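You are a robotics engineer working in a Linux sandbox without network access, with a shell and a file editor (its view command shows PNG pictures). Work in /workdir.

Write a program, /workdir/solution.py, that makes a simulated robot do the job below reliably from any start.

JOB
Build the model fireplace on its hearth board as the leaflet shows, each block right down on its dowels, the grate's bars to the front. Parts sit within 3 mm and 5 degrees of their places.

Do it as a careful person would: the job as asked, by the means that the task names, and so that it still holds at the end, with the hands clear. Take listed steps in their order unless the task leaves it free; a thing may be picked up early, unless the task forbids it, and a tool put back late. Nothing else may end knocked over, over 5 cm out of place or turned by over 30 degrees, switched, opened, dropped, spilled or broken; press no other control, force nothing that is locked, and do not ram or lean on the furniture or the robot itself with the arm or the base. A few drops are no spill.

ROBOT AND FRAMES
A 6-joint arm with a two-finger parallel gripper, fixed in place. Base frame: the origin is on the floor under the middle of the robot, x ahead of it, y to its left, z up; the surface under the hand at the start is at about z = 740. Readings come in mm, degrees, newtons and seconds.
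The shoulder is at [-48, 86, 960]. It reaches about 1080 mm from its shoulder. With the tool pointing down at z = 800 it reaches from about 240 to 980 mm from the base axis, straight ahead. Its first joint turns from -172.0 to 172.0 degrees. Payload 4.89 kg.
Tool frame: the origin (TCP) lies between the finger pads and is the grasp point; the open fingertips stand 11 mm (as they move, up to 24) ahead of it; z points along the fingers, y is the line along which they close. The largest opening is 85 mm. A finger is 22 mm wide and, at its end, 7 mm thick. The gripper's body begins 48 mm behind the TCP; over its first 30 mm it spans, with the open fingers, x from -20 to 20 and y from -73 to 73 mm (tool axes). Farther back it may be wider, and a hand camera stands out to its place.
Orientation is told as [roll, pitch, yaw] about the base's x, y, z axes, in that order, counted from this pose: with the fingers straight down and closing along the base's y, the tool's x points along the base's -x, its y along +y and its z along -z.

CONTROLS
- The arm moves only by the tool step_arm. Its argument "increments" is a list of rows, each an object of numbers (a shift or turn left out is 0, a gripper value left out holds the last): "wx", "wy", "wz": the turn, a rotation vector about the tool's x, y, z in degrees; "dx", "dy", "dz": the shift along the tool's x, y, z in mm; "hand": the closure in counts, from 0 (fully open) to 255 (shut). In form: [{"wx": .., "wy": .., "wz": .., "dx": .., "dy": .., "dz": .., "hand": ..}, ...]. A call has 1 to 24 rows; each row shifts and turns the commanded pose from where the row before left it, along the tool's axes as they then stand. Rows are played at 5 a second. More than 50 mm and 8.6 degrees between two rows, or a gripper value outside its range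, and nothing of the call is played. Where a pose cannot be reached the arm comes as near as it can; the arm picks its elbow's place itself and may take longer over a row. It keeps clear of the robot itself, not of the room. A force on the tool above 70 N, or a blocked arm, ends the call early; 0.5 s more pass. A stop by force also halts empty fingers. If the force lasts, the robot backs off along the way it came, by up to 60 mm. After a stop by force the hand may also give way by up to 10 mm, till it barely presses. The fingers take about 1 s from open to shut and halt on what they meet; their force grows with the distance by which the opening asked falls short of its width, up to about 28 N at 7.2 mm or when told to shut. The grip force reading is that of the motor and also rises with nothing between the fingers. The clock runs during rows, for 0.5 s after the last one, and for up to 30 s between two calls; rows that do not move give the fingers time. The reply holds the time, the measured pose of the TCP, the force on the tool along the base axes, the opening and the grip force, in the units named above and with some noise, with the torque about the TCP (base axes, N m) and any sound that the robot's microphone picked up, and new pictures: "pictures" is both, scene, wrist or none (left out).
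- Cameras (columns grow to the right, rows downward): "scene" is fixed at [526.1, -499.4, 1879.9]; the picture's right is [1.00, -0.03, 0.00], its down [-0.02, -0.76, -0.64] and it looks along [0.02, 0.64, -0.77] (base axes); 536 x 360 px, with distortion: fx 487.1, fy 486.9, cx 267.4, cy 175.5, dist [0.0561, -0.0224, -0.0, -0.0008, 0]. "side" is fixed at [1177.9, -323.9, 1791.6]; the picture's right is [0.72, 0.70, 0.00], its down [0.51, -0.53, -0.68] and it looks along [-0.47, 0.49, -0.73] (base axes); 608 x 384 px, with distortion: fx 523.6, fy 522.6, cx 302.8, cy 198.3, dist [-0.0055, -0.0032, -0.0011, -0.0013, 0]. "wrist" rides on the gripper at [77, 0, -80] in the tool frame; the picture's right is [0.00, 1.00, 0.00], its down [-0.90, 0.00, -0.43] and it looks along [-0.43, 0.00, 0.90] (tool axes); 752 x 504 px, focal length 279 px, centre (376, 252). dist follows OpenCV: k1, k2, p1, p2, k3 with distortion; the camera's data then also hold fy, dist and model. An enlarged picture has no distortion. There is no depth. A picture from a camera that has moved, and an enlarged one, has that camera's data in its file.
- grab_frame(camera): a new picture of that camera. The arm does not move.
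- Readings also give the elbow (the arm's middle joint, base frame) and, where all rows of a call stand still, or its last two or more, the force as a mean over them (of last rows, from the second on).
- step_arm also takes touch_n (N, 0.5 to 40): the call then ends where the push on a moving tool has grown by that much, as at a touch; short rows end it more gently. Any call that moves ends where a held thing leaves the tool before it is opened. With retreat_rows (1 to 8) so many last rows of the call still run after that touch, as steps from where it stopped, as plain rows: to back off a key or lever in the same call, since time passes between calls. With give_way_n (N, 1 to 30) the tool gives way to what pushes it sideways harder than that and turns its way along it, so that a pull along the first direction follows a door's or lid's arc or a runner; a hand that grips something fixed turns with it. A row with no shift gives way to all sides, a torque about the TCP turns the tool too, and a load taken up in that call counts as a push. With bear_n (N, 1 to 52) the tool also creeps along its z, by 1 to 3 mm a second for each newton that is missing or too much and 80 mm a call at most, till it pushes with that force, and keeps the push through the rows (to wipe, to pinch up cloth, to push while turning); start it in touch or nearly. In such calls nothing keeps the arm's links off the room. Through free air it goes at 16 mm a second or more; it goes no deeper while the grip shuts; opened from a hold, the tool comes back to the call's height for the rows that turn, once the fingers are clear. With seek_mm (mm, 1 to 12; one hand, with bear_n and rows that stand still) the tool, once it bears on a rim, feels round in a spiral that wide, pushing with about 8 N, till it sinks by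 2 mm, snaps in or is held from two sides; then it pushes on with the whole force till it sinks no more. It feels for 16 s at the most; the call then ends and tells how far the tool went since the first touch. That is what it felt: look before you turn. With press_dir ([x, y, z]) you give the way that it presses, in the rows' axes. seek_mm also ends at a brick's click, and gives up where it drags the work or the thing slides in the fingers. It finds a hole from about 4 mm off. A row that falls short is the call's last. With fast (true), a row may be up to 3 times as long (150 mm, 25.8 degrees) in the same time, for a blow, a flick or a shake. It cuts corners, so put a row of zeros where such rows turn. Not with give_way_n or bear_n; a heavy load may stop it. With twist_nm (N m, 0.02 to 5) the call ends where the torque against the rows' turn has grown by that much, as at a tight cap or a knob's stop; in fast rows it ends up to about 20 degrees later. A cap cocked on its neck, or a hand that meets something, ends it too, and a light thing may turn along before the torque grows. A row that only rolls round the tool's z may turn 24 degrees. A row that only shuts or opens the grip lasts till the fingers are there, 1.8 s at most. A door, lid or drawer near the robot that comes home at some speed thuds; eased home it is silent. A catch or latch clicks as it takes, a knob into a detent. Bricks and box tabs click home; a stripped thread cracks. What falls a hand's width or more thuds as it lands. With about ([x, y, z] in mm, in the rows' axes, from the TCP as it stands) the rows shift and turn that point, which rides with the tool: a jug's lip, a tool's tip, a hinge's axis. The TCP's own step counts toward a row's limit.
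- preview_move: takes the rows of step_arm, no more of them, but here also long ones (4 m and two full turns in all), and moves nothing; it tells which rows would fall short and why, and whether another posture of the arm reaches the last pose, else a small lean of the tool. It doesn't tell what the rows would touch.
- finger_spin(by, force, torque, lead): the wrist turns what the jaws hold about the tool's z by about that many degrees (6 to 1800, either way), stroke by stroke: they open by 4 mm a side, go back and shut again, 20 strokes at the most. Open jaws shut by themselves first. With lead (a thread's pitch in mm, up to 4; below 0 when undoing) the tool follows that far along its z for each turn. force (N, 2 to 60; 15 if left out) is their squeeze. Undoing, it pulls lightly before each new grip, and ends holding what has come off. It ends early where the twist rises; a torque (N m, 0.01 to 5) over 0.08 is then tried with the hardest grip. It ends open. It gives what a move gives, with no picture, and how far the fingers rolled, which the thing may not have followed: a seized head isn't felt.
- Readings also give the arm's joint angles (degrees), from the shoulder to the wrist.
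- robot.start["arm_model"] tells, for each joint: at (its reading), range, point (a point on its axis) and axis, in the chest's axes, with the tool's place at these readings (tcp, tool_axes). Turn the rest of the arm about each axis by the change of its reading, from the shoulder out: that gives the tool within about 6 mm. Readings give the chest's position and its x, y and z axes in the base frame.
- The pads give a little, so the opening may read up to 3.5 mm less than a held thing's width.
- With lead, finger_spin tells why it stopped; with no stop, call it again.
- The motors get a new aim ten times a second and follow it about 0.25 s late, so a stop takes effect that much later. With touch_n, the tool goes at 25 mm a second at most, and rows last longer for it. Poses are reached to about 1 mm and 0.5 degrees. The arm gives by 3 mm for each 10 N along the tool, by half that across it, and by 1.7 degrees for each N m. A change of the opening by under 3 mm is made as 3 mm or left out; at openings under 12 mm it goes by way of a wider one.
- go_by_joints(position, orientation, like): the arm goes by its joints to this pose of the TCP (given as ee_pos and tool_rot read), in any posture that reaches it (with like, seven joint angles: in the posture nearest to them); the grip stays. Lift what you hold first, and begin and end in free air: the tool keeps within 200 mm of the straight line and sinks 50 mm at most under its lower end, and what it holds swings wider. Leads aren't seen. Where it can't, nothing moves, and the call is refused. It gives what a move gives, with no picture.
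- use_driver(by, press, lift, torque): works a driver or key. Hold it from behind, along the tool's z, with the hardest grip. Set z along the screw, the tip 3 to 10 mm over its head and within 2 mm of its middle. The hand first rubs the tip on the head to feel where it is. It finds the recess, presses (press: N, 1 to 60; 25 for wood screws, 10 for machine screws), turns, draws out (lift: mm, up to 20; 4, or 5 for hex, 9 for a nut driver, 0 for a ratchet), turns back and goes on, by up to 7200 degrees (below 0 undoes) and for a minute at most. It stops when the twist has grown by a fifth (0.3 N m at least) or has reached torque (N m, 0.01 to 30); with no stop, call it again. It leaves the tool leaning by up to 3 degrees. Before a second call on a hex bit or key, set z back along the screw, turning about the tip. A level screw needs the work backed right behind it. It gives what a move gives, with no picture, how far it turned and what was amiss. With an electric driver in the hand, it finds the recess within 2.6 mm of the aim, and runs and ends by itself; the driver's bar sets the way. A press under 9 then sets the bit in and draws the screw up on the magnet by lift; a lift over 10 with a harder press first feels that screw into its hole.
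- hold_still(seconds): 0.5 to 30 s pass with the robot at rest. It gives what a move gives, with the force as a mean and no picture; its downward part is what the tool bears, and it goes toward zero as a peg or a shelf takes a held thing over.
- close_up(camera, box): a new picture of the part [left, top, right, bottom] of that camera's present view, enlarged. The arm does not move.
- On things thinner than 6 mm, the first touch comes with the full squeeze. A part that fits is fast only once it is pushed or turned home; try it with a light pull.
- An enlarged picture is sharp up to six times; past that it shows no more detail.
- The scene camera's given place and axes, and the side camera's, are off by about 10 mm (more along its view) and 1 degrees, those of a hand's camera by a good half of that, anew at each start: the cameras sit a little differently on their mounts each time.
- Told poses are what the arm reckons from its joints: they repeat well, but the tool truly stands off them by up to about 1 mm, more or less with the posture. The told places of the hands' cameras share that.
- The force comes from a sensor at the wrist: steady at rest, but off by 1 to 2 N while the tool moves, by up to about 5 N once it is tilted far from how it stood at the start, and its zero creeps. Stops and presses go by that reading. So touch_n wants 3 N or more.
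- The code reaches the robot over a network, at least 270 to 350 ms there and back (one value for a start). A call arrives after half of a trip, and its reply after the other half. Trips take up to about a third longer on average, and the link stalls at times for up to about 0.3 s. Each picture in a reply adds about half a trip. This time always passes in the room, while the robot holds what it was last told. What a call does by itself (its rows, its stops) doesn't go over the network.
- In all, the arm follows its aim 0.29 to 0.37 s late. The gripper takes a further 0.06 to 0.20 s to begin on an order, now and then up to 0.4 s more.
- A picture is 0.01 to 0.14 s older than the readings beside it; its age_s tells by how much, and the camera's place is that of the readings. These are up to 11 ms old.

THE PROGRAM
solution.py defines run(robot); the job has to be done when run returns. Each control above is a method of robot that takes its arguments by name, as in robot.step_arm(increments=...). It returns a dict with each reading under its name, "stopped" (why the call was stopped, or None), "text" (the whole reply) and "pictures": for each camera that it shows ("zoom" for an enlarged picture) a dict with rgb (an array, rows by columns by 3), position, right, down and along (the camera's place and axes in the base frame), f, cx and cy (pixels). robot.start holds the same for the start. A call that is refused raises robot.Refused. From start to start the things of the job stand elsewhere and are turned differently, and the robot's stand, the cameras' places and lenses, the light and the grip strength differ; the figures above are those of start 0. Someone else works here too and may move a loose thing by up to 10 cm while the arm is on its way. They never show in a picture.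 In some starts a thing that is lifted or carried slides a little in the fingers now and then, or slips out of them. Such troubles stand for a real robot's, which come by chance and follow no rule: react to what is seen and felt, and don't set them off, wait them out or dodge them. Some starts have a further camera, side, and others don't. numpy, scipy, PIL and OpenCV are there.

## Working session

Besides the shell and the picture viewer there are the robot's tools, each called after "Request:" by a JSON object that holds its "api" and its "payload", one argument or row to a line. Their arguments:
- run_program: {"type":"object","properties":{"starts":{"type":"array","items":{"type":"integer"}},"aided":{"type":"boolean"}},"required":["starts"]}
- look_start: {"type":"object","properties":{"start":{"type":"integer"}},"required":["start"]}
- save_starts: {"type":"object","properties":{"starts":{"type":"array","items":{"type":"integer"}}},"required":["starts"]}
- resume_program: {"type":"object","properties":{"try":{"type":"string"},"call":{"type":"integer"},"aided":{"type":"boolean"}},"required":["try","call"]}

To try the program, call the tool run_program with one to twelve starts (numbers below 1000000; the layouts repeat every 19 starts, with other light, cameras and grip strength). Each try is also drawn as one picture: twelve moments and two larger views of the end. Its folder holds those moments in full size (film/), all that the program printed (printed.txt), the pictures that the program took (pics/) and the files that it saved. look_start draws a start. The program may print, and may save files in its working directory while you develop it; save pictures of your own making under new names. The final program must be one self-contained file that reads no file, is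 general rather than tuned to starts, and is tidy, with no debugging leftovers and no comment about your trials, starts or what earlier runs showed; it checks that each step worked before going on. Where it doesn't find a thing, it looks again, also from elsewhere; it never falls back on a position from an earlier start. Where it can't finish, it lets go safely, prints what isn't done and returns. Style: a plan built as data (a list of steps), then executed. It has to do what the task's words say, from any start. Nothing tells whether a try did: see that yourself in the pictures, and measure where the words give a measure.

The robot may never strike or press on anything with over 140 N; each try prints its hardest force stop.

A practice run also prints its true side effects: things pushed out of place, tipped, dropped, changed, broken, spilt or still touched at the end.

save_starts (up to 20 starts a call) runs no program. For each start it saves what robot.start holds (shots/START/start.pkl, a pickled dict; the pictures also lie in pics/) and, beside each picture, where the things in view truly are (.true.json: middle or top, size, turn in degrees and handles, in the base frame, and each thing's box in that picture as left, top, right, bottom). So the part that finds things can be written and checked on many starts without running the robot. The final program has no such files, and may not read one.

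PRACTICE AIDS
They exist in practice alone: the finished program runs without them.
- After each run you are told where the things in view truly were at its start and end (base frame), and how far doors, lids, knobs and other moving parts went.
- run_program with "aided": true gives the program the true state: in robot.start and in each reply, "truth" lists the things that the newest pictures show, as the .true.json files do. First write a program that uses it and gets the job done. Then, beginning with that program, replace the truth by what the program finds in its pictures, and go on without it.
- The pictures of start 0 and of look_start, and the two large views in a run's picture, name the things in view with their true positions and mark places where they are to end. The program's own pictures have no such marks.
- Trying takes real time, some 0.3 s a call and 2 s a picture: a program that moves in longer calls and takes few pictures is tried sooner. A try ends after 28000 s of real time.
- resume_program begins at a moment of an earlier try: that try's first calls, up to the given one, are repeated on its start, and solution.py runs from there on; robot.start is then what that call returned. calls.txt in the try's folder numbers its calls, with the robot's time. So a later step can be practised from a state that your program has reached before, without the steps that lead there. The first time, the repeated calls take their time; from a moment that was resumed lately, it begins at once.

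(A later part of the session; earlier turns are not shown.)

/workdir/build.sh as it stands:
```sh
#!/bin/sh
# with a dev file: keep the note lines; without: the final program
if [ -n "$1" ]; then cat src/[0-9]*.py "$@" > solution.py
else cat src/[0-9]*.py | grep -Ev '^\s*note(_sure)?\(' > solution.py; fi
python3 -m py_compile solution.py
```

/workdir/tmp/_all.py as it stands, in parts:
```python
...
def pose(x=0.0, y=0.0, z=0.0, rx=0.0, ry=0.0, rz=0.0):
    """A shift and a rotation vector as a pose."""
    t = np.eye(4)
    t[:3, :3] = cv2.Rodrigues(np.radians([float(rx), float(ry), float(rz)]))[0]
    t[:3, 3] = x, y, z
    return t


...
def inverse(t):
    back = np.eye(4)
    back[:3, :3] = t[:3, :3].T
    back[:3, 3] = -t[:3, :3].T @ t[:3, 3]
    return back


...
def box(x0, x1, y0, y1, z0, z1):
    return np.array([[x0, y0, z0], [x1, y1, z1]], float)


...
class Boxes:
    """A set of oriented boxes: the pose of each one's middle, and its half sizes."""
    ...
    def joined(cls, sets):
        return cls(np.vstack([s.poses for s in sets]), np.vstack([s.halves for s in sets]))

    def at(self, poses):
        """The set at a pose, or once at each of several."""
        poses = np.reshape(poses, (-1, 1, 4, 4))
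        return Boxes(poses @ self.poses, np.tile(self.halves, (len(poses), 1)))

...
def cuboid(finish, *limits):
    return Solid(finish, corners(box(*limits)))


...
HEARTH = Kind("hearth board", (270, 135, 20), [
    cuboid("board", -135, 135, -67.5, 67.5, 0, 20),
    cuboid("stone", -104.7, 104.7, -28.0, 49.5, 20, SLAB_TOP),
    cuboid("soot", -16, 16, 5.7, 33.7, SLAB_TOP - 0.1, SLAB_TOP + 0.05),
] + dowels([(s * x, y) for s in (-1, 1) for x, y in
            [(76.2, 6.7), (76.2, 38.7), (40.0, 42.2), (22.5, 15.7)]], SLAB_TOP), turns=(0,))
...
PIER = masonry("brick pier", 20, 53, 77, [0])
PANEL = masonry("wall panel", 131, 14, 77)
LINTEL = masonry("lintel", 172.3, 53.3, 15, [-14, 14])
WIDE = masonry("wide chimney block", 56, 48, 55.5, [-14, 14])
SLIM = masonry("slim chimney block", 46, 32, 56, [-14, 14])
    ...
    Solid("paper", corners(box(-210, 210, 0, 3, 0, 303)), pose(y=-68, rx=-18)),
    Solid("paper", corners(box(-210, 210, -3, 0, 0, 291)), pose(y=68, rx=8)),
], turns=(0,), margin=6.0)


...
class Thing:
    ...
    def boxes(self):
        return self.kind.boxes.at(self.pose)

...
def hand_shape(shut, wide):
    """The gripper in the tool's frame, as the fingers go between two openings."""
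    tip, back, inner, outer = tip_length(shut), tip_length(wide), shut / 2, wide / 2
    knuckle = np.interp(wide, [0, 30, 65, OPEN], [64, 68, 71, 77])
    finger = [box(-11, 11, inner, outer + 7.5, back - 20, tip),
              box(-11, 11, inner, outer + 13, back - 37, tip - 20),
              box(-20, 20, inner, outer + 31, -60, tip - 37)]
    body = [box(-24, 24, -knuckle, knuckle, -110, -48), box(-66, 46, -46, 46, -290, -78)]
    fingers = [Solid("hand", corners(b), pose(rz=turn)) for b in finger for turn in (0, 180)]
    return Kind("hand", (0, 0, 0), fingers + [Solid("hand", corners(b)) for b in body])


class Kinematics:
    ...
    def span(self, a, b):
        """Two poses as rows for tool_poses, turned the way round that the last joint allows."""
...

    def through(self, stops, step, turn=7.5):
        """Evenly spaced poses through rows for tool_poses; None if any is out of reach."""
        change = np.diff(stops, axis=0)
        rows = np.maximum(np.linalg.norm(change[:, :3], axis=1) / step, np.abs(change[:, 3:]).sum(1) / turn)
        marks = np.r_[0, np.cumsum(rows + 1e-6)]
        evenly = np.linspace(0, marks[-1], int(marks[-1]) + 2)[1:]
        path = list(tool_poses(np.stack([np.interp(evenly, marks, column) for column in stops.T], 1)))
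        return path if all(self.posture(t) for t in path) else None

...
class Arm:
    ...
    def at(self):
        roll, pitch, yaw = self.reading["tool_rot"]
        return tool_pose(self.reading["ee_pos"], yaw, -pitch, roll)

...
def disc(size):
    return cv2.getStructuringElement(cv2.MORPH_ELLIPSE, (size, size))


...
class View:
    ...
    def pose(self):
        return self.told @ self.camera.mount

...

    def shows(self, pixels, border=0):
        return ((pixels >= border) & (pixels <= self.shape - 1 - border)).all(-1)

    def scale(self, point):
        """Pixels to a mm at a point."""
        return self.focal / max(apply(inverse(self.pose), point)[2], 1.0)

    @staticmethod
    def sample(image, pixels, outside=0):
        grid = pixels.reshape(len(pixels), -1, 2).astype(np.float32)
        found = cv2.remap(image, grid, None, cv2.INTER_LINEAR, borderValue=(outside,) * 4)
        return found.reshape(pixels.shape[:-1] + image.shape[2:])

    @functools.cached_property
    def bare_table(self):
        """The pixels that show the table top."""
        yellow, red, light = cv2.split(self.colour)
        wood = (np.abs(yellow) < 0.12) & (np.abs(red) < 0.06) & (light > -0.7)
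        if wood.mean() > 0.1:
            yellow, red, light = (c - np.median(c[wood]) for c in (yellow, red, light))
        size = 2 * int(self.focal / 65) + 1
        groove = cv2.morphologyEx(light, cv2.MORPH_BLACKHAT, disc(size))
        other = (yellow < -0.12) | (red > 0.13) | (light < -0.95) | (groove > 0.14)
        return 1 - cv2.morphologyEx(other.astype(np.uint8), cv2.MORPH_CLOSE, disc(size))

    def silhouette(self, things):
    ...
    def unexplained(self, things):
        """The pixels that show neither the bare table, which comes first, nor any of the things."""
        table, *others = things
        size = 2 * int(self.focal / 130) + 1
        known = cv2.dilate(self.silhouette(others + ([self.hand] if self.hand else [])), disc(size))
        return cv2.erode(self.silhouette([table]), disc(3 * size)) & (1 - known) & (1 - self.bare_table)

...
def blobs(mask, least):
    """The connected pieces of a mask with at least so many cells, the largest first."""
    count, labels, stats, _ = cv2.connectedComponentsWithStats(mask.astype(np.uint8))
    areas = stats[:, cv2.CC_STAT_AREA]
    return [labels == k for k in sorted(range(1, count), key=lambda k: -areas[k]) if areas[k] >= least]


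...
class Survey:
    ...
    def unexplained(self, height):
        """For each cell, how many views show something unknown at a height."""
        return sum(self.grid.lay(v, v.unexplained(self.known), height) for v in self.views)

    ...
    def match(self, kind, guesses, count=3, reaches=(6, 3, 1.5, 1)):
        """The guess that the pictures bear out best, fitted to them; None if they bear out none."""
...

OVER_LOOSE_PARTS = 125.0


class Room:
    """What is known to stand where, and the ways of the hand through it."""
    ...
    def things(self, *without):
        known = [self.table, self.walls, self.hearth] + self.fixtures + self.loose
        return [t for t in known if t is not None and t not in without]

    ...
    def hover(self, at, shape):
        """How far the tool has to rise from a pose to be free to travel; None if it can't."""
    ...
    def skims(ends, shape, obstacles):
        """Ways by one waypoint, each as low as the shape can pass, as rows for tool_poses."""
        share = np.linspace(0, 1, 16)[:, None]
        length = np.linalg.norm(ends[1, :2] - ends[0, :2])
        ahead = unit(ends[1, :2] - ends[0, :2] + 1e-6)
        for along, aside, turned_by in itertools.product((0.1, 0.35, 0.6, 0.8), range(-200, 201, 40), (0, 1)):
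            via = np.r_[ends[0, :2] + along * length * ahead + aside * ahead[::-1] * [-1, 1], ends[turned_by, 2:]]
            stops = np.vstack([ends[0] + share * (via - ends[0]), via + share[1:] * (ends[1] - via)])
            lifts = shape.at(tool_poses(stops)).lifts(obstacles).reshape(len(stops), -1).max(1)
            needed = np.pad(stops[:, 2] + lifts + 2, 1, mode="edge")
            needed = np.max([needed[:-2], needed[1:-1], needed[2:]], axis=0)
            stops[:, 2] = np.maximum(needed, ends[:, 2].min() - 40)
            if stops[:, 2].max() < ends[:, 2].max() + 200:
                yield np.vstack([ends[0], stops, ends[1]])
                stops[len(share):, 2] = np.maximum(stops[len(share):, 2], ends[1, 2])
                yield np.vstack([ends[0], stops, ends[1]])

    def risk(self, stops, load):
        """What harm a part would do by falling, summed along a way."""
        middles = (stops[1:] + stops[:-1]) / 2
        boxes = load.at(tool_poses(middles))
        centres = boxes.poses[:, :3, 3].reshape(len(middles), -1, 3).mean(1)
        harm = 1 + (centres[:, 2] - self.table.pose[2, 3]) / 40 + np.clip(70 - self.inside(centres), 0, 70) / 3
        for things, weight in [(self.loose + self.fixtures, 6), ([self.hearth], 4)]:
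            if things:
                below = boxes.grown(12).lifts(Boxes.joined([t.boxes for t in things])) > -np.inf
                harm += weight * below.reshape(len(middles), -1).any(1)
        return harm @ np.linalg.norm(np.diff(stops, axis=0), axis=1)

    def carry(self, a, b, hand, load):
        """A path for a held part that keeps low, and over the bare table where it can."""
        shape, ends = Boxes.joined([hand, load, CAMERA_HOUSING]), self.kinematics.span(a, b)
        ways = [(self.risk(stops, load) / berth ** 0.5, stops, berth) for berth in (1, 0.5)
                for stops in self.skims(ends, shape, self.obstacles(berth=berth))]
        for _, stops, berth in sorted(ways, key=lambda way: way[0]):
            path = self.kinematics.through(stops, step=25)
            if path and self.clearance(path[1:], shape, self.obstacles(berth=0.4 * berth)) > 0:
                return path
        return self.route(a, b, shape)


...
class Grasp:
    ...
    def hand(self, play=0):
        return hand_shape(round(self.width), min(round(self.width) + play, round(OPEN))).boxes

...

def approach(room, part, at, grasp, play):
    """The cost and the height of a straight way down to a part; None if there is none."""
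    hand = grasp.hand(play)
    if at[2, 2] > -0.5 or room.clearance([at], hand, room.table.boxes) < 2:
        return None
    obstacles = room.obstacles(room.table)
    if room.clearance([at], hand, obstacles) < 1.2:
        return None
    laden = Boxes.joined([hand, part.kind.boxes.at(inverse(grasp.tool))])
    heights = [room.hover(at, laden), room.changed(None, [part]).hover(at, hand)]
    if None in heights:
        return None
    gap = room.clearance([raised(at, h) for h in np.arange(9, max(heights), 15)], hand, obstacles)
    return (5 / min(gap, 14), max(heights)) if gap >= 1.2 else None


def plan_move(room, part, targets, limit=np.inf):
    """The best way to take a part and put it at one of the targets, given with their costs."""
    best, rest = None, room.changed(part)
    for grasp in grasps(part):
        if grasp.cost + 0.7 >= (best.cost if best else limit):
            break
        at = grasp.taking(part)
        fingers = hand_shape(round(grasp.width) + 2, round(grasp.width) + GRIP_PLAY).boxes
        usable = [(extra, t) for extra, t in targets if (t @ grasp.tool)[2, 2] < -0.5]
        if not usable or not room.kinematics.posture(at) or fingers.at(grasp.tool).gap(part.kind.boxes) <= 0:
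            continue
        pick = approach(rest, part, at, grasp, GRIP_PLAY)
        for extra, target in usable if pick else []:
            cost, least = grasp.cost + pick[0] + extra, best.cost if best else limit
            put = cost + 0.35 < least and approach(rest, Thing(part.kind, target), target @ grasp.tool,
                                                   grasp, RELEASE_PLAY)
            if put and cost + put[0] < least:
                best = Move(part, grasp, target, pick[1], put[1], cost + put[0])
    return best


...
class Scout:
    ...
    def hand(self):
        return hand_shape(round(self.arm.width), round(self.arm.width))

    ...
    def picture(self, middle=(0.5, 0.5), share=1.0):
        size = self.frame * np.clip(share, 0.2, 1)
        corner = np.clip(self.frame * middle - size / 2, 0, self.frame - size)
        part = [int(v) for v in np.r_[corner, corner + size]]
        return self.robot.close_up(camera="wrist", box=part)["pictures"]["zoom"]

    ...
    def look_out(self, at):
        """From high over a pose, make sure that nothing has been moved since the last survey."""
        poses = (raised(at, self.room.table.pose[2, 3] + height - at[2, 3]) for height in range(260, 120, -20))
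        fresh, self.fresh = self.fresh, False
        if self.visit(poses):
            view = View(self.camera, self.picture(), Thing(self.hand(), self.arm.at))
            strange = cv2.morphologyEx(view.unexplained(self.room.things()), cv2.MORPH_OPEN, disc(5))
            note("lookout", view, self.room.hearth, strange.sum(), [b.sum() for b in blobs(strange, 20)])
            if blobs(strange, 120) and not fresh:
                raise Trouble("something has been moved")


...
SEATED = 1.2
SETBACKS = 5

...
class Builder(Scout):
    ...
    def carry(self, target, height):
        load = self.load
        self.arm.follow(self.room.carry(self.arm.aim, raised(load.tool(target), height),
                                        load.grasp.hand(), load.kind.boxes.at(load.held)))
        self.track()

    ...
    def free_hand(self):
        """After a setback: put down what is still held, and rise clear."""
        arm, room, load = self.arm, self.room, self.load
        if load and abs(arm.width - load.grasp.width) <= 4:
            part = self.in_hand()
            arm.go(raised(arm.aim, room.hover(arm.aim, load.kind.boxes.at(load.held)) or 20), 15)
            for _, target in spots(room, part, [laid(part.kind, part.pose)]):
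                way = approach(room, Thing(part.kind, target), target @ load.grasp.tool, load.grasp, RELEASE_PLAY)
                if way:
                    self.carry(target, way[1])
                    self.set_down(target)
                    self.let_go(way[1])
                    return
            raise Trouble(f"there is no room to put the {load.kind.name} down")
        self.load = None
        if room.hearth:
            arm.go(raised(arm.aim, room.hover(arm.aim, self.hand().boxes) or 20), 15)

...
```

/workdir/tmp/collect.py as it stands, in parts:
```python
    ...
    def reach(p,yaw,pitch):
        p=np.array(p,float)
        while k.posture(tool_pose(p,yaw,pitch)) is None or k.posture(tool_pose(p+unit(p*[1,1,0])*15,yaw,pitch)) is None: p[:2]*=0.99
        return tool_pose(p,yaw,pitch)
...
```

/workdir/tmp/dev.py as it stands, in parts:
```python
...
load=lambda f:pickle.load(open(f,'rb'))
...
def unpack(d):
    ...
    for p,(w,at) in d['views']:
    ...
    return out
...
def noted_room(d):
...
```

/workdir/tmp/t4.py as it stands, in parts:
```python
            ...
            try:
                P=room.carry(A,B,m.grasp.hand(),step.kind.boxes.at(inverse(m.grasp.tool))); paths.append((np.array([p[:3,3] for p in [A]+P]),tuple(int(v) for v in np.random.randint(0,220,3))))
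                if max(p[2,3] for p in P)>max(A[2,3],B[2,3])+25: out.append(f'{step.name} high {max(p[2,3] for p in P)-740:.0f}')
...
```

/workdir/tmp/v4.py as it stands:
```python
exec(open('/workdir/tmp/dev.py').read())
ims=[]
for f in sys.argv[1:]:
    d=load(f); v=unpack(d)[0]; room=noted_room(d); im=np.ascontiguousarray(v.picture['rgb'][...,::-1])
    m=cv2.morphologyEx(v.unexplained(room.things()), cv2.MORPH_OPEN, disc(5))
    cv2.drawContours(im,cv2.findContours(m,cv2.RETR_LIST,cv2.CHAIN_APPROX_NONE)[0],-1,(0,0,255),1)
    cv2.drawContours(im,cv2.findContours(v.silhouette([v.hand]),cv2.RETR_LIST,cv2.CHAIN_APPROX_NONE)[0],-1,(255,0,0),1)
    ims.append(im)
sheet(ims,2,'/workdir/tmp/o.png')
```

View /workdir/tmp/o.png

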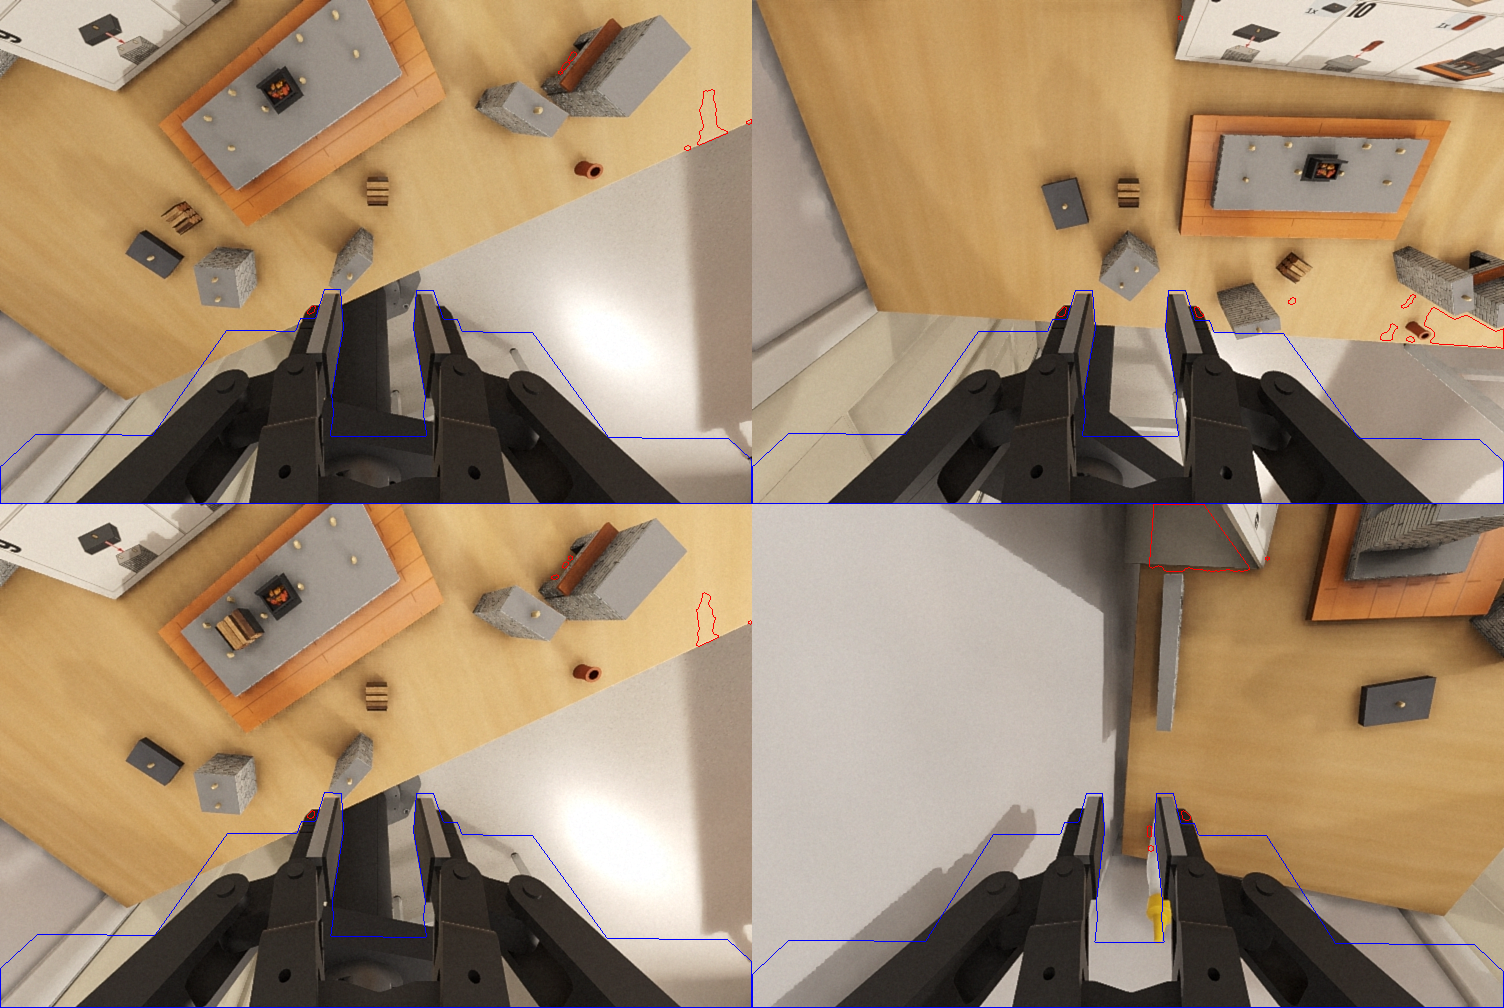

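```bash
cd /workdir && cat > tmp/t12.py <<'E'
exec(open('/workdir/tmp/dev.py').read())
# colour statistics of true table pixels and of stone pixels by brightness, over lookouts and surveys
T=[];S=[]
for f in sorted(glob.glob('runs/012_start1/n*lookout.pkl'))[:5]+['runs/012_start1/n003_survey.pkl']:
    d=load(f); room=noted_room(d)
    for v in unpack(d):
        th=room.things(); tab=cv2.erode(v.silhouette([room.table]),disc(15))&(1-cv2.dilate(v.silhouette(th[1:]+[v.hand]),disc(21)))
        y,r,l=cv2.split(v.colour); wood=(np.abs(y)<.12)&(np.abs(r)<.06)&(l>-.7); c=np.dstack([k-np.median(k[wood]) for k in (y,r,l)]+[v.picture['rgb'][...,0],v.picture['rgb'][...,1]])
        T.append(c[tab>0][::5]); st=cv2.erode(v.silhouette([t for t in room.loose if t.kind in(PIER,WIDE,SLIM,LINTEL,PANEL)]),disc(7))&(1-v.silhouette([v.hand,room.fixtures[0]])); S.append(c[st>0])
T=np.vstack(T);S=np.vstack(S)
for lo in np.arange(-.2,.5,.1):
    a=T[(T[:,2]>lo)&(T[:,2]<lo+.1)]; b=S[(S[:,2]>lo)&(S[:,2]<lo+.1)]
    print(round(lo,1),len(a),np.percentile(a[:,0],[.2,2,50]) if len(a) else '',np.median(a[:,3:],0) if len(a) else '',len(b),np.percentile(b[:,0],[50,90]) if len(b) else '')
E
python3 tmp/t12.py
```

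```text
-0.2 32512 [-0.02  0.    0.04] [178. 137.] 53418 [-0.33 -0.3 ]
-0.1 95820 [-0.04 -0.02  0.02] [193. 151.] 32855 [-0.35 -0.32]
0.0 136025 [-0.27 -0.06 -0.02] [204. 167.] 9299 [-0.35 -0.32]
0.1 42757 [-0.29 -0.13 -0.07] [215. 179.] 1487 [-0.35 -0.22]
0.2 1346 [-0.24 -0.2  -0.12] [226. 194.] 288 [-0.35 -0.23]
0.3 0   37 [-0.37 -0.36]
0.4 0   0 
```

```bash
cd /workdir && python3 - <<'E'
def sub(p,*pairs):
    s=open(p).read()
    for a,b in pairs:
        assert a in s,(p,a); s=s.replace(a,b)
    open(p,'w').write(s)
open('tmp/ed.py','w').write('''def sub(p,*pairs):
    p='/workdir/src/'+p+'.py'; s=open(p).read()
    for a,b in pairs:
        assert s.count(a)==1,(p,s.count(a),a); s=s.replace(a,b)
    open(p,'w').write(s)
def between(p,a,b,new):
    p='/workdir/src/'+p+'.py'; s=open(p).read(); i=s.index(a); j=s.index(b,i) if b else len(s)
    open(p,'w').write(s[:i]+new+s[j:])
''')
exec(open('tmp/ed.py').read())
sub('40_vision',("other = (yellow < -0.12) | (red","glare = 0.45 * np.maximum(light, 0)\n        other = (yellow < -0.12 - glare) | (red"))
sub('20_parts',("pose(y=68, rx=8)),\n","pose(y=68, rx=8)),\n    cuboid(\"paper\", -210, 210, -67, 67, 0, 2),\n"))
sub('30_arm',("box(-11, 11, inner, outer + 13, back - 37, tip - 20)","box(-9, 9, inner, outer + 13, back - 37, tip - 12)"),
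 ('''    def through(self, stops, step, turn=7.5):
        """Evenly spaced poses through rows for tool_poses; None if any is out of reach."""
        change = np.diff(stops, axis=0)
        rows = np.maximum(np.linalg.norm(change[:, :3], axis=1) / step, np.abs(change[:, 3:]).sum(1) / turn)
        marks = np.r_[0, np.cumsum(rows + 1e-6)]
''','''    @staticmethod
    def rows(stops, step):
        """How many of the arm's rows it takes from each stop to the next."""
        change = np.diff(stops, axis=0)
        return np.maximum(np.linalg.norm(change[:, :3], axis=1) / step, np.abs(change[:, 3:]).sum(1) / 8.2)

    def through(self, stops, step):
        """Evenly spaced poses through rows for tool_poses; None if any is out of reach."""
        marks = np.r_[0, np.cumsum(self.rows(stops, step) + 1e-6)]
'''))
sub('50_room',("""        for along, aside, turned_by in itertools.product((0.1, 0.35, 0.6, 0.8), range(-200, 201, 40), (0, 1)):
            via = np.r_[ends[0, :2] + along * length * ahead + aside * ahead[::-1] * [-1, 1], ends[turned_by, 2:]]
""","""        for (along, turned_by), aside in itertools.product(WAYPOINTS, range(-200, 201, 40)):
            via = np.r_[ends[0, :2] + along * length * ahead + aside * ahead[::-1] * [-1, 1],
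                        (ends[0] + turned_by * (ends[1] - ends[0]))[2:]]
"""),
 ("OVER_LOOSE_PARTS = 125.0\n","OVER_LOOSE_PARTS = 125.0\nCARRY_STEP = 25.0\nWAYPOINTS = [(0.1, 0), (0.35, 0), (0.35, 0.5), (0.35, 1), (0.6, 0.6), (0.6, 1), (0.8, 1)]\n"),
 ("return harm @ np.linalg.norm(np.diff(stops, axis=0), axis=1)","return harm @ self.kinematics.rows(stops, CARRY_STEP)"),
 ("through(stops, step=25)","through(stops, CARRY_STEP)"),
 ("laden = Boxes.joined([hand, part.kind.boxes.at(inverse(grasp.tool))])","laden = Boxes.joined([hand, hanging(part.kind, inverse(grasp.tool))])"),
 ("def approach(",'''def hanging(kind, held):
    """Boxes round a part in the fingers, with room for it to slide down in them."""
    return kind.boxes.at([held, pose(z=min(kind.size[2] / 4, 12)) @ held])


def approach('''),
 ("""            cost, least = grasp.cost + pick[0] + extra, best.cost if best else limit
""","""            twist = np.ptp(room.kinematics.span(at, target @ grasp.tool)[:, 3]) / 400
            cost, least = grasp.cost + pick[0] + extra + twist, best.cost if best else limit
"""))
sub('70_build',("load.grasp.hand(), load.kind.boxes.at(load.held)))","load.grasp.hand(), hanging(load.kind, load.held)))"),("room.hover(arm.aim, load.kind.boxes.at(load.held))","room.hover(arm.aim, hanging(load.kind, load.held))"),("SETBACKS = 5","SETBACKS = 7"))
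E
sed -i 's/step.kind.boxes.at(inverse(m.grasp.tool))/hanging(step.kind,inverse(m.grasp.tool))/' tmp/t4.py
python3 tmp/t4.py 0 1 3 7 & python3 tmp/t2.py 0 1 3 6 | grep rack; wait
cat > tmp/t13.py <<'E'
exec(open('/workdir/tmp/dev.py').read())
for f in sorted(sum((glob.glob(d+'/n*lookout.pkl') for d in sys.argv[1:]),[])):
    d=load(f); v=unpack(d)[0]; room=noted_room(d)
    print([int(b.sum()) for b in blobs(cv2.morphologyEx(v.unexplained(room.things()), cv2.MORPH_OPEN, disc(5)),20)],end=' ')
E
python3 tmp/t13.py runs/012_start1
```

```text
0 25 22 ['left pier high 218']
1 22 18 ['wall panel:5.1 tilt-0 lean11 x48 ']
3 20 16 ['left log rack high 132', 'left pier high 218', 'right pier high 218', 'lintel:14.8 tilt-55 lean0.0 x7 SHIFT', 'chimney pot:2.8 tilt-20 lean0 x0 ']
7 18 16 ['lintel:4.1 tilt32 lean0 x10 ', 'chimney pot:5.3 tilt-45 lean0 x0 ']
[] [122] [] [35, 33, 22] [152] [379, 97] [396, 66] [173] [] [] [57, 34] Traceback (most recent call last):
  File "/workdir/tmp/t2.py", line 8, in <module>
    table,walls=find_table(F,740); h=find_hearth(F,table)
                                     ~~~~~~~~~~~^^^^^^^^^
TypeError: find_hearth() missing 1 required positional argument: 'kind'
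```

```bash
cd /workdir && R=runs/012_start1; python3 tmp/v4.py $R/n033* $R/n042* $R/n058* $R/n014*; sed -i 's/find_hearth(F,table)/find_hearth(F,table,HEARTH)/' tmp/t2.py; echo 'def note(*a): pass
def note_sure(t,s): t.sure=s' >> tmp/dev.py
```

```text
(no output)
```

View /workdir/tmp/o.png

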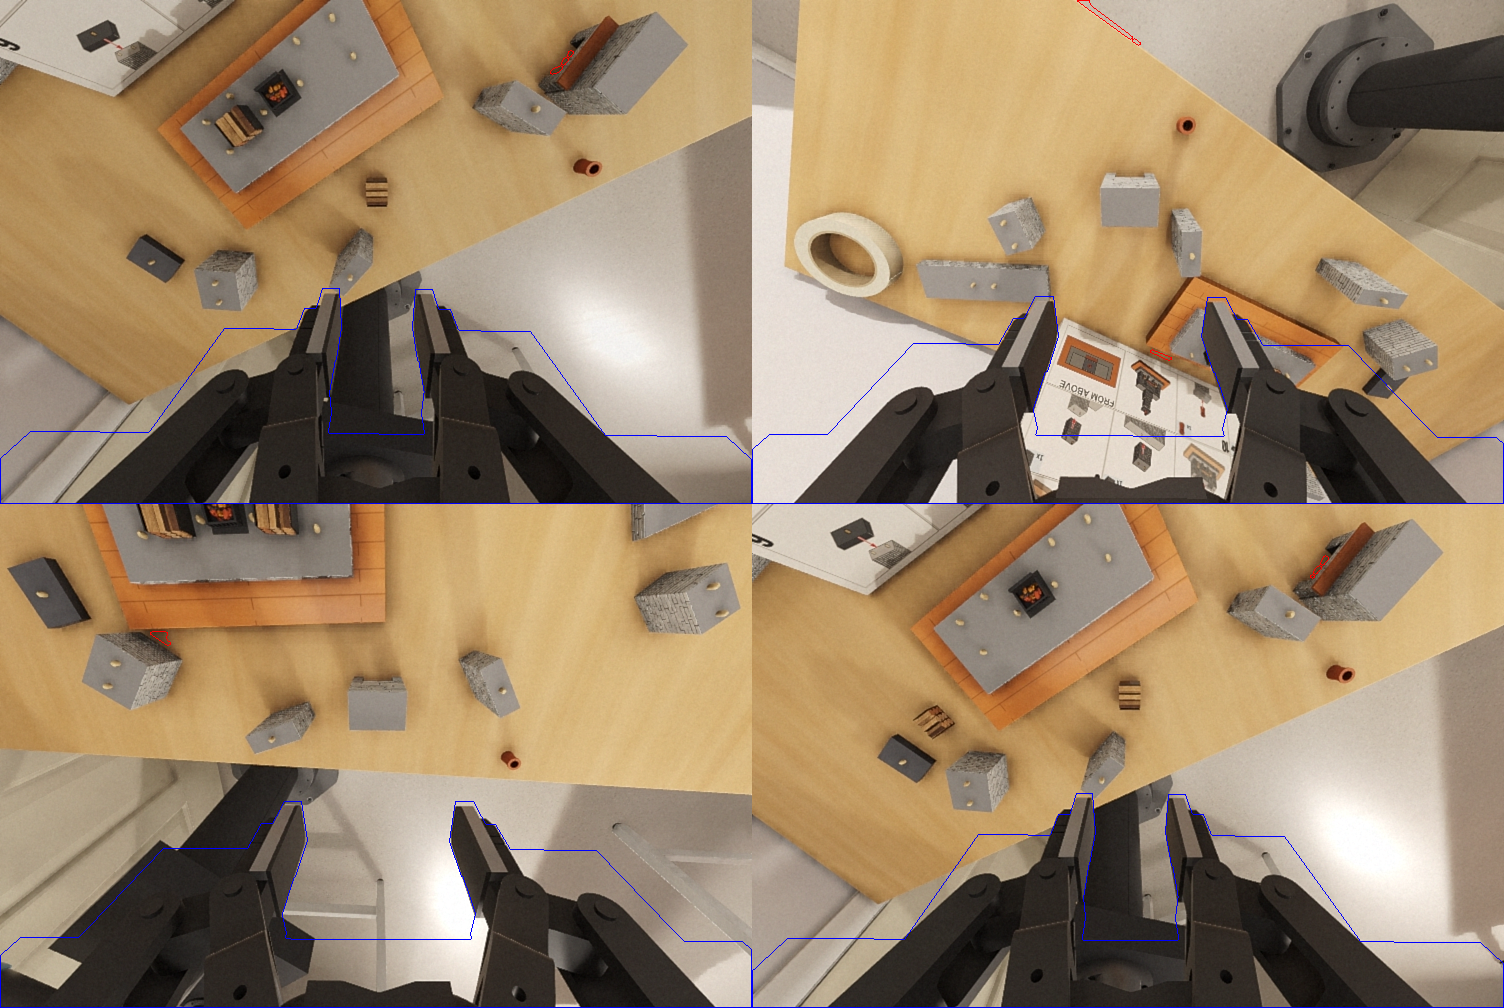

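```bash
cd /workdir && python3 - <<'E'
exec(open('tmp/ed.py').read())
sub('60_scout',("cv2.MORPH_OPEN, disc(5))\n            note","cv2.MORPH_OPEN, disc(9))\n            note"),("blobs(strange, 120)","blobs(strange, 100)"))
E
cat > tmp/sum.py <<'E'
import sys,re
for d in sys.argv[1:]:
    print('==',d); line=''
    for l in open(d+'/log.txt'):
        m=re.match(r'\s*(\d+) c(\d+) (.*?) +(-?[\d.]+) (\[.*?\])(.*)',l)
        if not m:
            if 'stop' in l or 'Error' in l: line+=' !'+l.strip()[:110].replace('the held thing left the tool','LEFT')
            continue
        n,c,tag,val,vec,tr=m.groups(); vec=eval(vec); val=float(val); tr=tr.replace('true-est(tool)','').replace('yaw','y').replace('tilt','t').replace(', ',' ')
        e=[float(x) for x in re.findall(r'-?[\d.]+',tr)]
        if tag=='held':
            if any(vec) or val<.4 or (e and max(map(abs,e[:3]))>1.5): line+=f' held#{n} {val} ({vec[0]} {vec[2]} {vec[4]}){tr}'
        elif tag=='push': line+=f' p{val:.0f}:{vec[0]}'+(f'@{vec[1]},{vec[2]}' if any(vec[1:]) else '')
        elif tag=='stand': line+=f' stand {vec[0]}'
        elif tag=='press': line+=f' PRESS{val:.0f} {vec}'
        elif tag=='hearth':
            if max(map(abs,vec))>1 or val<0.45: line+=f' HEARTH#{n} {val} {vec[:2]}'
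        elif tag=='pre':
            if val<0.7: line+=f' PRE#{n} {val}'
        elif tag=='placed':
            if val<0.6 or max(map(abs,vec))>1.5: line+=f' PLACED#{n} {val} {vec[:2]+vec[5:]}'
        elif tag=='lookout':
            if val>0: line+=f' LOOK#{n} {vec}'
        elif tag=='survey':
            if val>0: line+=f' SURVEY#{n} -{val:.0f}'
        elif tag=='calibrated': line+=f' cal {val} {min(vec[-6:])}'
        elif tag.startswith('TROUBLE'): line+=' '+tag[:50]
        elif tag.startswith('=='): print(line); line=f'c{c} {tag[3:15]}'+('' if val else ' (shift)')
        elif tag not in('grip','gripped'): line+=f' {tag}#{n} {val} {vec}'
    print(line)
E
./build.sh tmp/hooks.py
```

```text
(no output)
```

Request:
{"api": "run_program", "payload": {
  "starts": [1,3,7,8],
  "aided": true
}}

```text
start 1: the program ran to its end; ended at 822 s after 379 calls; force stops 0; side effects: none; picture: runs/013_start1/film.png
truly, at the start (base frame, mm): hearth board middle [628.0, 223.0, 762.0], turned -42.0 degrees; log rack middle [467.0, 344.0, 751.0], turned -130.0 degrees; brick pier middle [488.0, 128.0, 782.0], turned 67.0 degrees; log rack middle [570.0, 121.0, 751.0], turned -163.0 degrees; brick pier middle [689.0, 18.0, 782.0], turned 170.0 degrees; fire grate middle [465.0, 410.0, 750.0], turned -65.0 degrees; chimney breast middle [741.0, -41.0, 779.0], turned 165.0 degrees; brick wall panel middle [584.0, 527.0, 779.0], turned -42.0 degrees; brick lintel middle [965.0, 27.0, 751.0], turned -17.0 degrees; wide chimney block middle [409.0, 276.0, 771.0], turned -169.0 degrees; slim chimney block middle [876.0, -45.0, 772.0], turned -89.0 degrees; chimney coping middle [398.0, 382.0, 749.0], turned -118.0 degrees; chimney pot middle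 [663.0, -102.0, 751.0], turned 36.0 degrees
truly, at the end (base frame, mm): hearth board middle [628.0, 223.0, 762.0], turned -42.0 degrees; log rack middle [604.0, 267.0, 788.0], turned -42.0 degrees; brick pier middle [699.0, 190.0, 819.0], turned 138.0 degrees; log rack middle [674.0, 205.0, 788.0], turned -42.0 degrees; brick pier middle [586.0, 291.0, 819.0], turned 139.0 degrees; fire grate middle [642.0, 237.0, 787.0], turned -42.0 degrees; chimney breast middle [634.0, 230.0, 816.0], turned -42.0 degrees; brick wall panel middle [535.0, 493.0, 747.0], turned -42.0 degrees; brick lintel middle [965.0, 27.0, 751.0], turned -17.0 degrees; wide chimney block middle [409.0, 276.0, 771.0], turned -169.0 degrees; slim chimney block middle [876.0, -45.0, 772.0], turned -89.0 degrees; chimney coping middle [398.0, 382.0, 749.0], turned -118.0 degrees; chimney pot middle [663.0, -102.0, 751.0], turned 36.0 degrees; masking tape middle [1117.0, -56.0, 752.0], turned -135.0 degrees; leaflet middle [785.0, 313.0, 885.0], turned -45.0 degrees
c224 stopped in row 7: the held thing left the tool; the commanded 
c253 the wall panel is not in sight
c281 the wall panel is not in sight
c309 the wall panel is not in sight
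c332 the wall panel is not in sight
c355 the wall panel is not in sight
c378 the wall panel is not in sight
Not done: wall panel, lintel, wide chimney block, slim chimney block, coping, chimney pot
calls 379 t 821.9 real 584

start 3: the program ran to its end; ended at 719 s after 349 calls; force stops 0; side effects: none; picture: runs/013_start3/film.png
truly, at the start (base frame, mm): hearth board middle [691.0, 308.0, 762.0], turned 113.0 degrees; log rack middle [443.0, 697.0, 751.0], turned -51.0 degrees; brick pier middle [437.0, 559.0, 782.0], turned 161.0 degrees; log rack middle [899.0, 122.0, 751.0], turned 18.0 degrees; brick pier middle [890.0, 42.0, 782.0], turned -170.0 degrees; fire grate middle [476.0, 501.0, 750.0], turned 171.0 degrees; chimney breast middle [762.0, 80.0, 779.0], turned -134.0 degrees; brick wall panel middle [590.0, 650.0, 779.0], turned -35.0 degrees; brick lintel middle [1086.0, 211.0, 751.0], turned -43.0 degrees; wide chimney block middle [586.0, 510.0, 771.0], turned -21.0 degrees; slim chimney block middle [950.0, 190.0, 772.0], turned -134.0 degrees; chimney coping middle [376.0, 602.0, 749.0], turned 166.0 degrees; chimney pot middle [1042.0, 165.0, 751.0], turned -98.0 degrees
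truly, at the end (base frame, mm): hearth board middle [692.0, 308.0, 762.0], turned 113.0 degrees; log rack middle [696.0, 258.0, 788.0], turned 113.0 degrees; brick pier middle [701.0, 229.0, 819.0], turned 114.0 degrees; log rack middle [659.0, 345.0, 788.0], turned 113.0 degrees; brick pier middle [641.0, 369.0, 819.0], turned 113.0 degrees; fire grate middle [674.0, 300.0, 787.0], turned 113.0 degrees; chimney breast middle [684.0, 304.0, 816.0], turned 114.0 degrees; brick wall panel middle [653.0, 291.0, 816.0], turned -66.0 degrees; brick lintel middle [1086.0, 211.0, 751.0], turned -43.0 degrees; wide chimney block middle [586.0, 510.0, 771.0], turned -21.0 degrees; slim chimney block middle [950.0, 190.0, 772.0], turned -134.0 degrees; chimney coping middle [376.0, 602.0, 749.0], turned 166.0 degrees; chimney pot middle [1042.0, 165.0, 751.0], turned -98.0 degrees
truly, parts that move: door lever turns from 0 (shut) to 40 (open) degrees: -0 at the start, -0 to -0 on the way, -0 at the end
c83 something has been moved
c234 something has been moved
c289 the lintel can't be reached
c304 the lintel can't be reached
c319 the lintel can't be reached
c334 the lintel can't be reached
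c349 the lintel can't be reached
EXC there is no free way for the hand
calls 349 t 718.0 real 540

start 7: the program ran to its end; ended at 475 s after 234 calls; force stops 0; side effects: none; picture: runs/013_start7/film.png
truly, at the start (base frame, mm): hearth board middle [755.0, 382.0, 762.0], turned -48.0 degrees; log rack middle [734.0, 221.0, 751.0], turned -107.0 degrees; brick pier middle [477.0, 680.0, 782.0], turned 144.0 degrees; log rack middle [639.0, 224.0, 751.0], turned -153.0 degrees; brick pier middle [882.0, 142.0, 782.0], turned -169.0 degrees; fire grate middle [418.0, 492.0, 750.0], turned -77.0 degrees; chimney breast middle [769.0, 150.0, 779.0], turned 47.0 degrees; brick wall panel middle [631.0, 689.0, 779.0], turned -18.0 degrees; brick lintel middle [1063.0, 196.0, 751.0], turned 41.0 degrees; wide chimney block middle [532.0, 566.0, 771.0], turned -96.0 degrees; slim chimney block middle [943.0, 48.0, 772.0], turned 37.0 degrees; chimney coping middle [376.0, 698.0, 749.0], turned -103.0 degrees; chimney pot middle [1082.0, 5.0, 751.0], turned 140.0 degrees
truly, at the end (base frame, mm): hearth board middle [755.0, 382.0, 762.0], turned -48.0 degrees; log rack middle [798.0, 357.0, 788.0], turned -48.0 degrees; brick pier middle [721.0, 453.0, 819.0], turned 132.0 degrees; log rack middle [735.0, 428.0, 788.0], turned -48.0 degrees; brick pier middle [823.0, 340.0, 819.0], turned 132.0 degrees; chimney breast middle [762.0, 387.0, 816.0], turned -48.0 degrees; brick wall panel middle [631.0, 689.0, 779.0], turned -18.0 degrees; brick lintel middle [1063.0, 196.0, 751.0], turned 41.0 degrees; wide chimney block middle [532.0, 566.0, 771.0], turned -96.0 degrees; slim chimney block middle [943.0, 48.0, 772.0], turned 37.0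 degrees; chimney coping middle [376.0, 698.0, 749.0], turned -103.0 degrees; chimney pot middle [1082.0, 5.0, 751.0], turned 140.0 degrees; glue bottle middle [502.0, 856.0, 827.0], turned -35.0 degrees; leaflet middle [879.0, 496.0, 885.0], turned -46.0 degrees
truly, parts that move: door lever turns from 0 (shut) to 40 (open) degrees: -0 at the start, -0 to -0 on the way, -0 at the end
c177 something has been moved
c234 something has been moved
c234 a pose is out of reach
c234 a pose is out of reach
c234 a pose is out of reach
c234 a pose is out of reach
c234 a pose is out of reach
EXC there is no free way for the hand
calls 234 t 474.7 real 365

start 8: the program ran to its end; ended at 539 s after 247 calls; force stops 0; side effects: none; picture: runs/013_start8/film.png
truly, at the start (base frame, mm): hearth board middle [648.0, 234.0, 762.0], turned -63.0 degrees; log rack middle [300.0, 530.0, 751.0], turned 123.0 degrees; brick pier middle [482.0, 187.0, 782.0], turned 59.0 degrees; log rack middle [964.0, -79.0, 751.0], turned 102.0 degrees; brick pier middle [758.0, -82.0, 782.0], turned -24.0 degrees; fire grate middle [374.0, 464.0, 750.0], turned -94.0 degrees; chimney breast middle [819.0, 85.0, 779.0], turned 47.0 degrees; brick wall panel middle [510.0, 540.0, 779.0], turned -63.0 degrees; brick lintel middle [953.0, 110.0, 751.0], turned -29.0 degrees; wide chimney block middle [491.0, 402.0, 771.0], turned -133.0 degrees; slim chimney block middle [846.0, 0.0, 772.0], turned 37.0 degrees; chimney coping middle [286.0, 418.0, 749.0], turned -88.0 degrees; chimney pot middle [889.0, -57.0, 751.0], turned -94.0 degrees; leaflet middle [770.0, 388.0, 885.0], turned -45.0 degrees
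truly, at the end (base frame, mm): hearth board middle [648.0, 234.0, 762.0], turned -63.0 degrees; log rack middle [683.0, 199.0, 788.0], turned -63.0 degrees; brick pier middle [482.0, 187.0, 782.0], turned 59.0 degrees; log rack middle [641.0, 284.0, 788.0], turned -63.0 degrees; brick pier middle [758.0, -82.0, 782.0], turned -24.0 degrees; fire grate middle [666.0, 244.0, 787.0], turned -63.0 degrees; chimney breast middle [819.0, 85.0, 779.0], turned 47.0 degrees; brick wall panel middle [510.0, 540.0, 779.0], turned -63.0 degrees; brick lintel middle [953.0, 110.0, 751.0], turned -29.0 degrees; wide chimney block middle [491.0, 402.0, 771.0], turned -133.0 degrees; slim chimney block middle [846.0, 0.0, 772.0], turned 37.0 degrees; chimney coping middle [286.0, 418.0, 749.0], turned -88.0 degrees; chimney pot middle [889.0, -57.0, 751.0], turned -94.0 degrees; leaflet middle [770.0, 388.0, 885.0], turned -45.0 degrees; masking tape middle [1117.0, 14.0, 752.0], turned -135.0 degrees
truly, parts that move: door lever turns from 0 (shut) to 40 (open) degrees: -0 at the start, -0 to -0 on the way, -0 at the end
c38 the fire grate is no longer where it was
c108 the right log rack is not in sight
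c133 the right log rack is not in sight
c157 the right log rack is not in sight
c181 the right log rack is not in sight
c205 the right log rack is not in sight
c246 something has been moved
Not done: chimney breast, left pier, right pier, wall panel, lintel, wide chimney block, slim chimney block, coping, chimney pot
calls 247 t 539.2 real 377
```

```bash
cd /workdir && python3 tmp/sum.py runs/013_start{1,3,7,8} | cut -c1-420; tail -8 runs/013_start7/log.txt | head -3
```

```text
== runs/013_start1
 cal 0.74 7.4
c33 grate stand 0.1 PLACED#12 0.92 [1.8, -0.0, -0.1]
c55 left log rac stand 0.1
c77 right log ra stand 0.2
c99 chimney brea p4:7.3 p12:7.3 p25:6.9 held#41 0.75 (-0.1 -0.2 0.8)  [0.8 -0.3 -0.1] y -0 t 1 p4:7.0@0.0,1.5 p12:7.0@0.0,1.5 p25:6.6@0.0,1.5 held#45 0.75 (-0.0 -0.6 1.8)  [0.8 0.5 -0.1] y -0 t 1 p4:0.3@0.0,-1.5 held#47 0.74 (-0.1 -0.5 1.7)  [0.7 0.6 -0.1] y -0 t 0 PRESS20 [0.4, 0.5]
c149 left pier p4:-0.1 PRESS20 [0.3, 0.6]
c181 right pier p4:0.4 PRESS20 [0.3, 0.4]
c213 wall panel !stop c224: stopped in row 7: LEFT; the commanded pose is now the measured one [-235.   TROUBLE stopped in row 7: the held thing left the  SURVEY#78 -1 SURVEY#79 -1 TROUBLE the wall panel is not in sight SURVEY#81 -1 SURVEY#82 -1 TROUBLE the wall panel is not in sight SURVEY#84 -1 SURVEY#85 -1 TROUBLE the wall panel is not in sight SURVEY#87 -1 SURVEY#88 -1 TROUBLE the wall panel is not in sight SURVE
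== runs/013_start3
 cal 0.8 7.3
c33 grate stand 0.1
c55 left log rac stand 0.3
c79 right log ra LOOK#23 [1110.0] TROUBLE something has been moved SURVEY#25 -2
c111 right log ra stand -0.2
c133 chimney brea p4:0.1 PRESS20 [0.4, 0.3]
c165 left pier p4:0.2 PRESS20 [0.3, 0.1]
c197 right pier p4:0.1 PRESS20 [0.3, 0.3]
c231 wall panel LOOK#70 [2268.0] TROUBLE something has been moved
c249 wall panel LOOK#74 [2242.0] PRE#75 0.68 p4:13.0@0.0,1.6 p4:0.5@0.0,0.2 PRESS20 [0.3, 0.2] TROUBLE the lintel can't be reached TROUBLE the lintel can't be reached TROUBLE the lintel can't be reached TROUBLE the lintel can't be reached TROUBLE the lintel can't be reached
== runs/013_start7
 cal 0.77 7.9 SURVEY#3 -1
c44 grate LOOK#6 [95.0] stand -0.0
c66 left log rac stand 0.0
c88 right log ra stand 0.0
c110 chimney brea p4:0.3 PRESS20 [0.4, 0.2]
c142 left pier p4:0.2 PRESS20 [0.4, 0.3]
c174 right pier LOOK#55 [1419.0, 146.0] TROUBLE something has been moved SURVEY#57 -1 SURVEY#58 -1
c197 right pier LOOK#60 [542.0, 405.0, 211.0, 163.0] p4:-0.1 PRESS20 [0.2, 0.3]
c230 wall panel LOOK#71 [2158.0] TROUBLE something has been moved TROUBLE a pose is out of reach TROUBLE a pose is out of reach TROUBLE a pose is out of reach TROUBLE a pose is out of reach TROUBLE a pose is out of reach
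== runs/013_start8
 cal 0.84 7.2
c33 grate PRE#6 0.0 TROUBLE the fire grate is no longer where it was SURVEY#8 -1 SURVEY#9 -1
c64 grate LOOK#11 [553.0, 168.0] stand 0.1
c86 left log rac stand 0.4 TROUBLE the right log rack is not in sight SURVEY#28 -1 SURVEY#29 -1 TROUBLE the right log rack is not in sight SURVEY#31 -1 SURVEY#32 -1 TROUBLE the right log rack is not in sight SURVEY#34 -1 SURVEY#35 -1 TROUBLE the right log rack is not in sight SURVEY#37 -1 SURVEY#38 -1 TROUBLE the right log rack is not in sight
c220 right log ra LOOK#42 [7727.0] stand 0.3
c242 chimney brea LOOK#51 [1027.0] TROUBLE something has been moved
    builder.travel(raised(builder.arm.aim, 60))
    ~~~~~~~~~~~~~~^^^^^^^^^^^^^^^^^^^^^^^^^^^^^
  File "solution.py", line 1379, in travel
```

```bash
cd /workdir && sed -i 's/disc(5))/disc(9))/' tmp/v4.py && python3 tmp/v4.py runs/013_start3/n023* runs/013_start3/n070* runs/013_start7/n055* runs/013_start7/n071* runs/013_start8/n042* runs/013_start8/n051*; sed -n 4,12p runs/013_start1/log.txt | cut -c1-140;  sed -n 1,10p runs/013_start8/log.txt | cut -c1-140
```

```text
  4 c33 == grate   1.00 [-0.0, -0.0, 0.0, 0.0, 0.0, 26.4, 35.5, 35.5] 
  5 c36 lookout    0.00 [] 
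  6 c38 pre        0.96 [0.5, -0.6, 0.0, 0.0, 0.0, -0.5] true-est(tool) [-0.1, -0.5, 0.6] yaw -0 tilt 0
  7 c41 grip       0.10 [0.7, -0.5, 0.5, 0.0, 0.1, 0.3] 
  8 c42 gripped    0.00 [] true-est(tool) [-0.5, -0.1, -0.4] yaw -0 tilt 0
  9 c45 held       0.55 [0.0, 0.0, 0.0, 0.0, 0.0, 0.0] true-est(tool) [-0.6, -0.1, 0.3] yaw -0 tilt 0
 10 c46 hearth     0.83 [0.2, -0.3, 0.0, 0.0, 0.0, -0.0] true-est(tool) [-0.5, -0.6, 0.3] yaw -0 tilt 0
 11 c52 stand      1.00 [0.1] 
 12 c55 placed     0.92 [1.8, -0.0, 0.0, 0.0, 0.0, -0.1] true-est(tool) [0.2, -0.5, 0.6] yaw -0 tilt 0
  1 c21 survey     0.00 [9.4] 
  2 c33 calibrated 0.84 [8.7, 9.3, 7.7, 0.0, 5.5, 8.9, 8.7, 8.2, 7.8, 0.0, 7.2, 8.9, 9.1, 8.7, 9.3, 8.8] 
  3 c33 survey     0.00 [8.4, 7.5, 7.5, 7.2, 7.0, 6.6, 6.9, 8.3, 8.8, 9.5, 8.5, 9.3, 9.6] 
  4 c33 == grate   1.00 [0.0, -0.0, 0.0, 0.0, 0.0, 26.4, 35.5, 35.5] 
  5 c36 lookout    0.00 [] 
  6 c38 pre        0.00 [0.0, 0.0, 0.0, 0.0, 0.0, 0.0] true-est(tool) [-50.3, 21.5, -0.0] yaw 2 tilt 0
  7 c38 TROUBLE the fire grate is no longer where it was 0.00 [] 
  8 c54 survey     1.00 [9.7, 7.5, 6.9, 7.9, 7.0, 6.9, 8.2, 8.7, 8.7, 9.3, 8.6, 9.3] 
  9 c64 survey     1.00 [9.7, 7.8, 6.9, 7.9, 7.0, 6.9, 8.2, 8.7, 7.9, 9.3, 8.8, 9.3] 
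 10 c64 == grate   1.00 [0.0, -0.0, 0.0, 0.0, 0.0, 26.4, 35.5, 35.5] 
```

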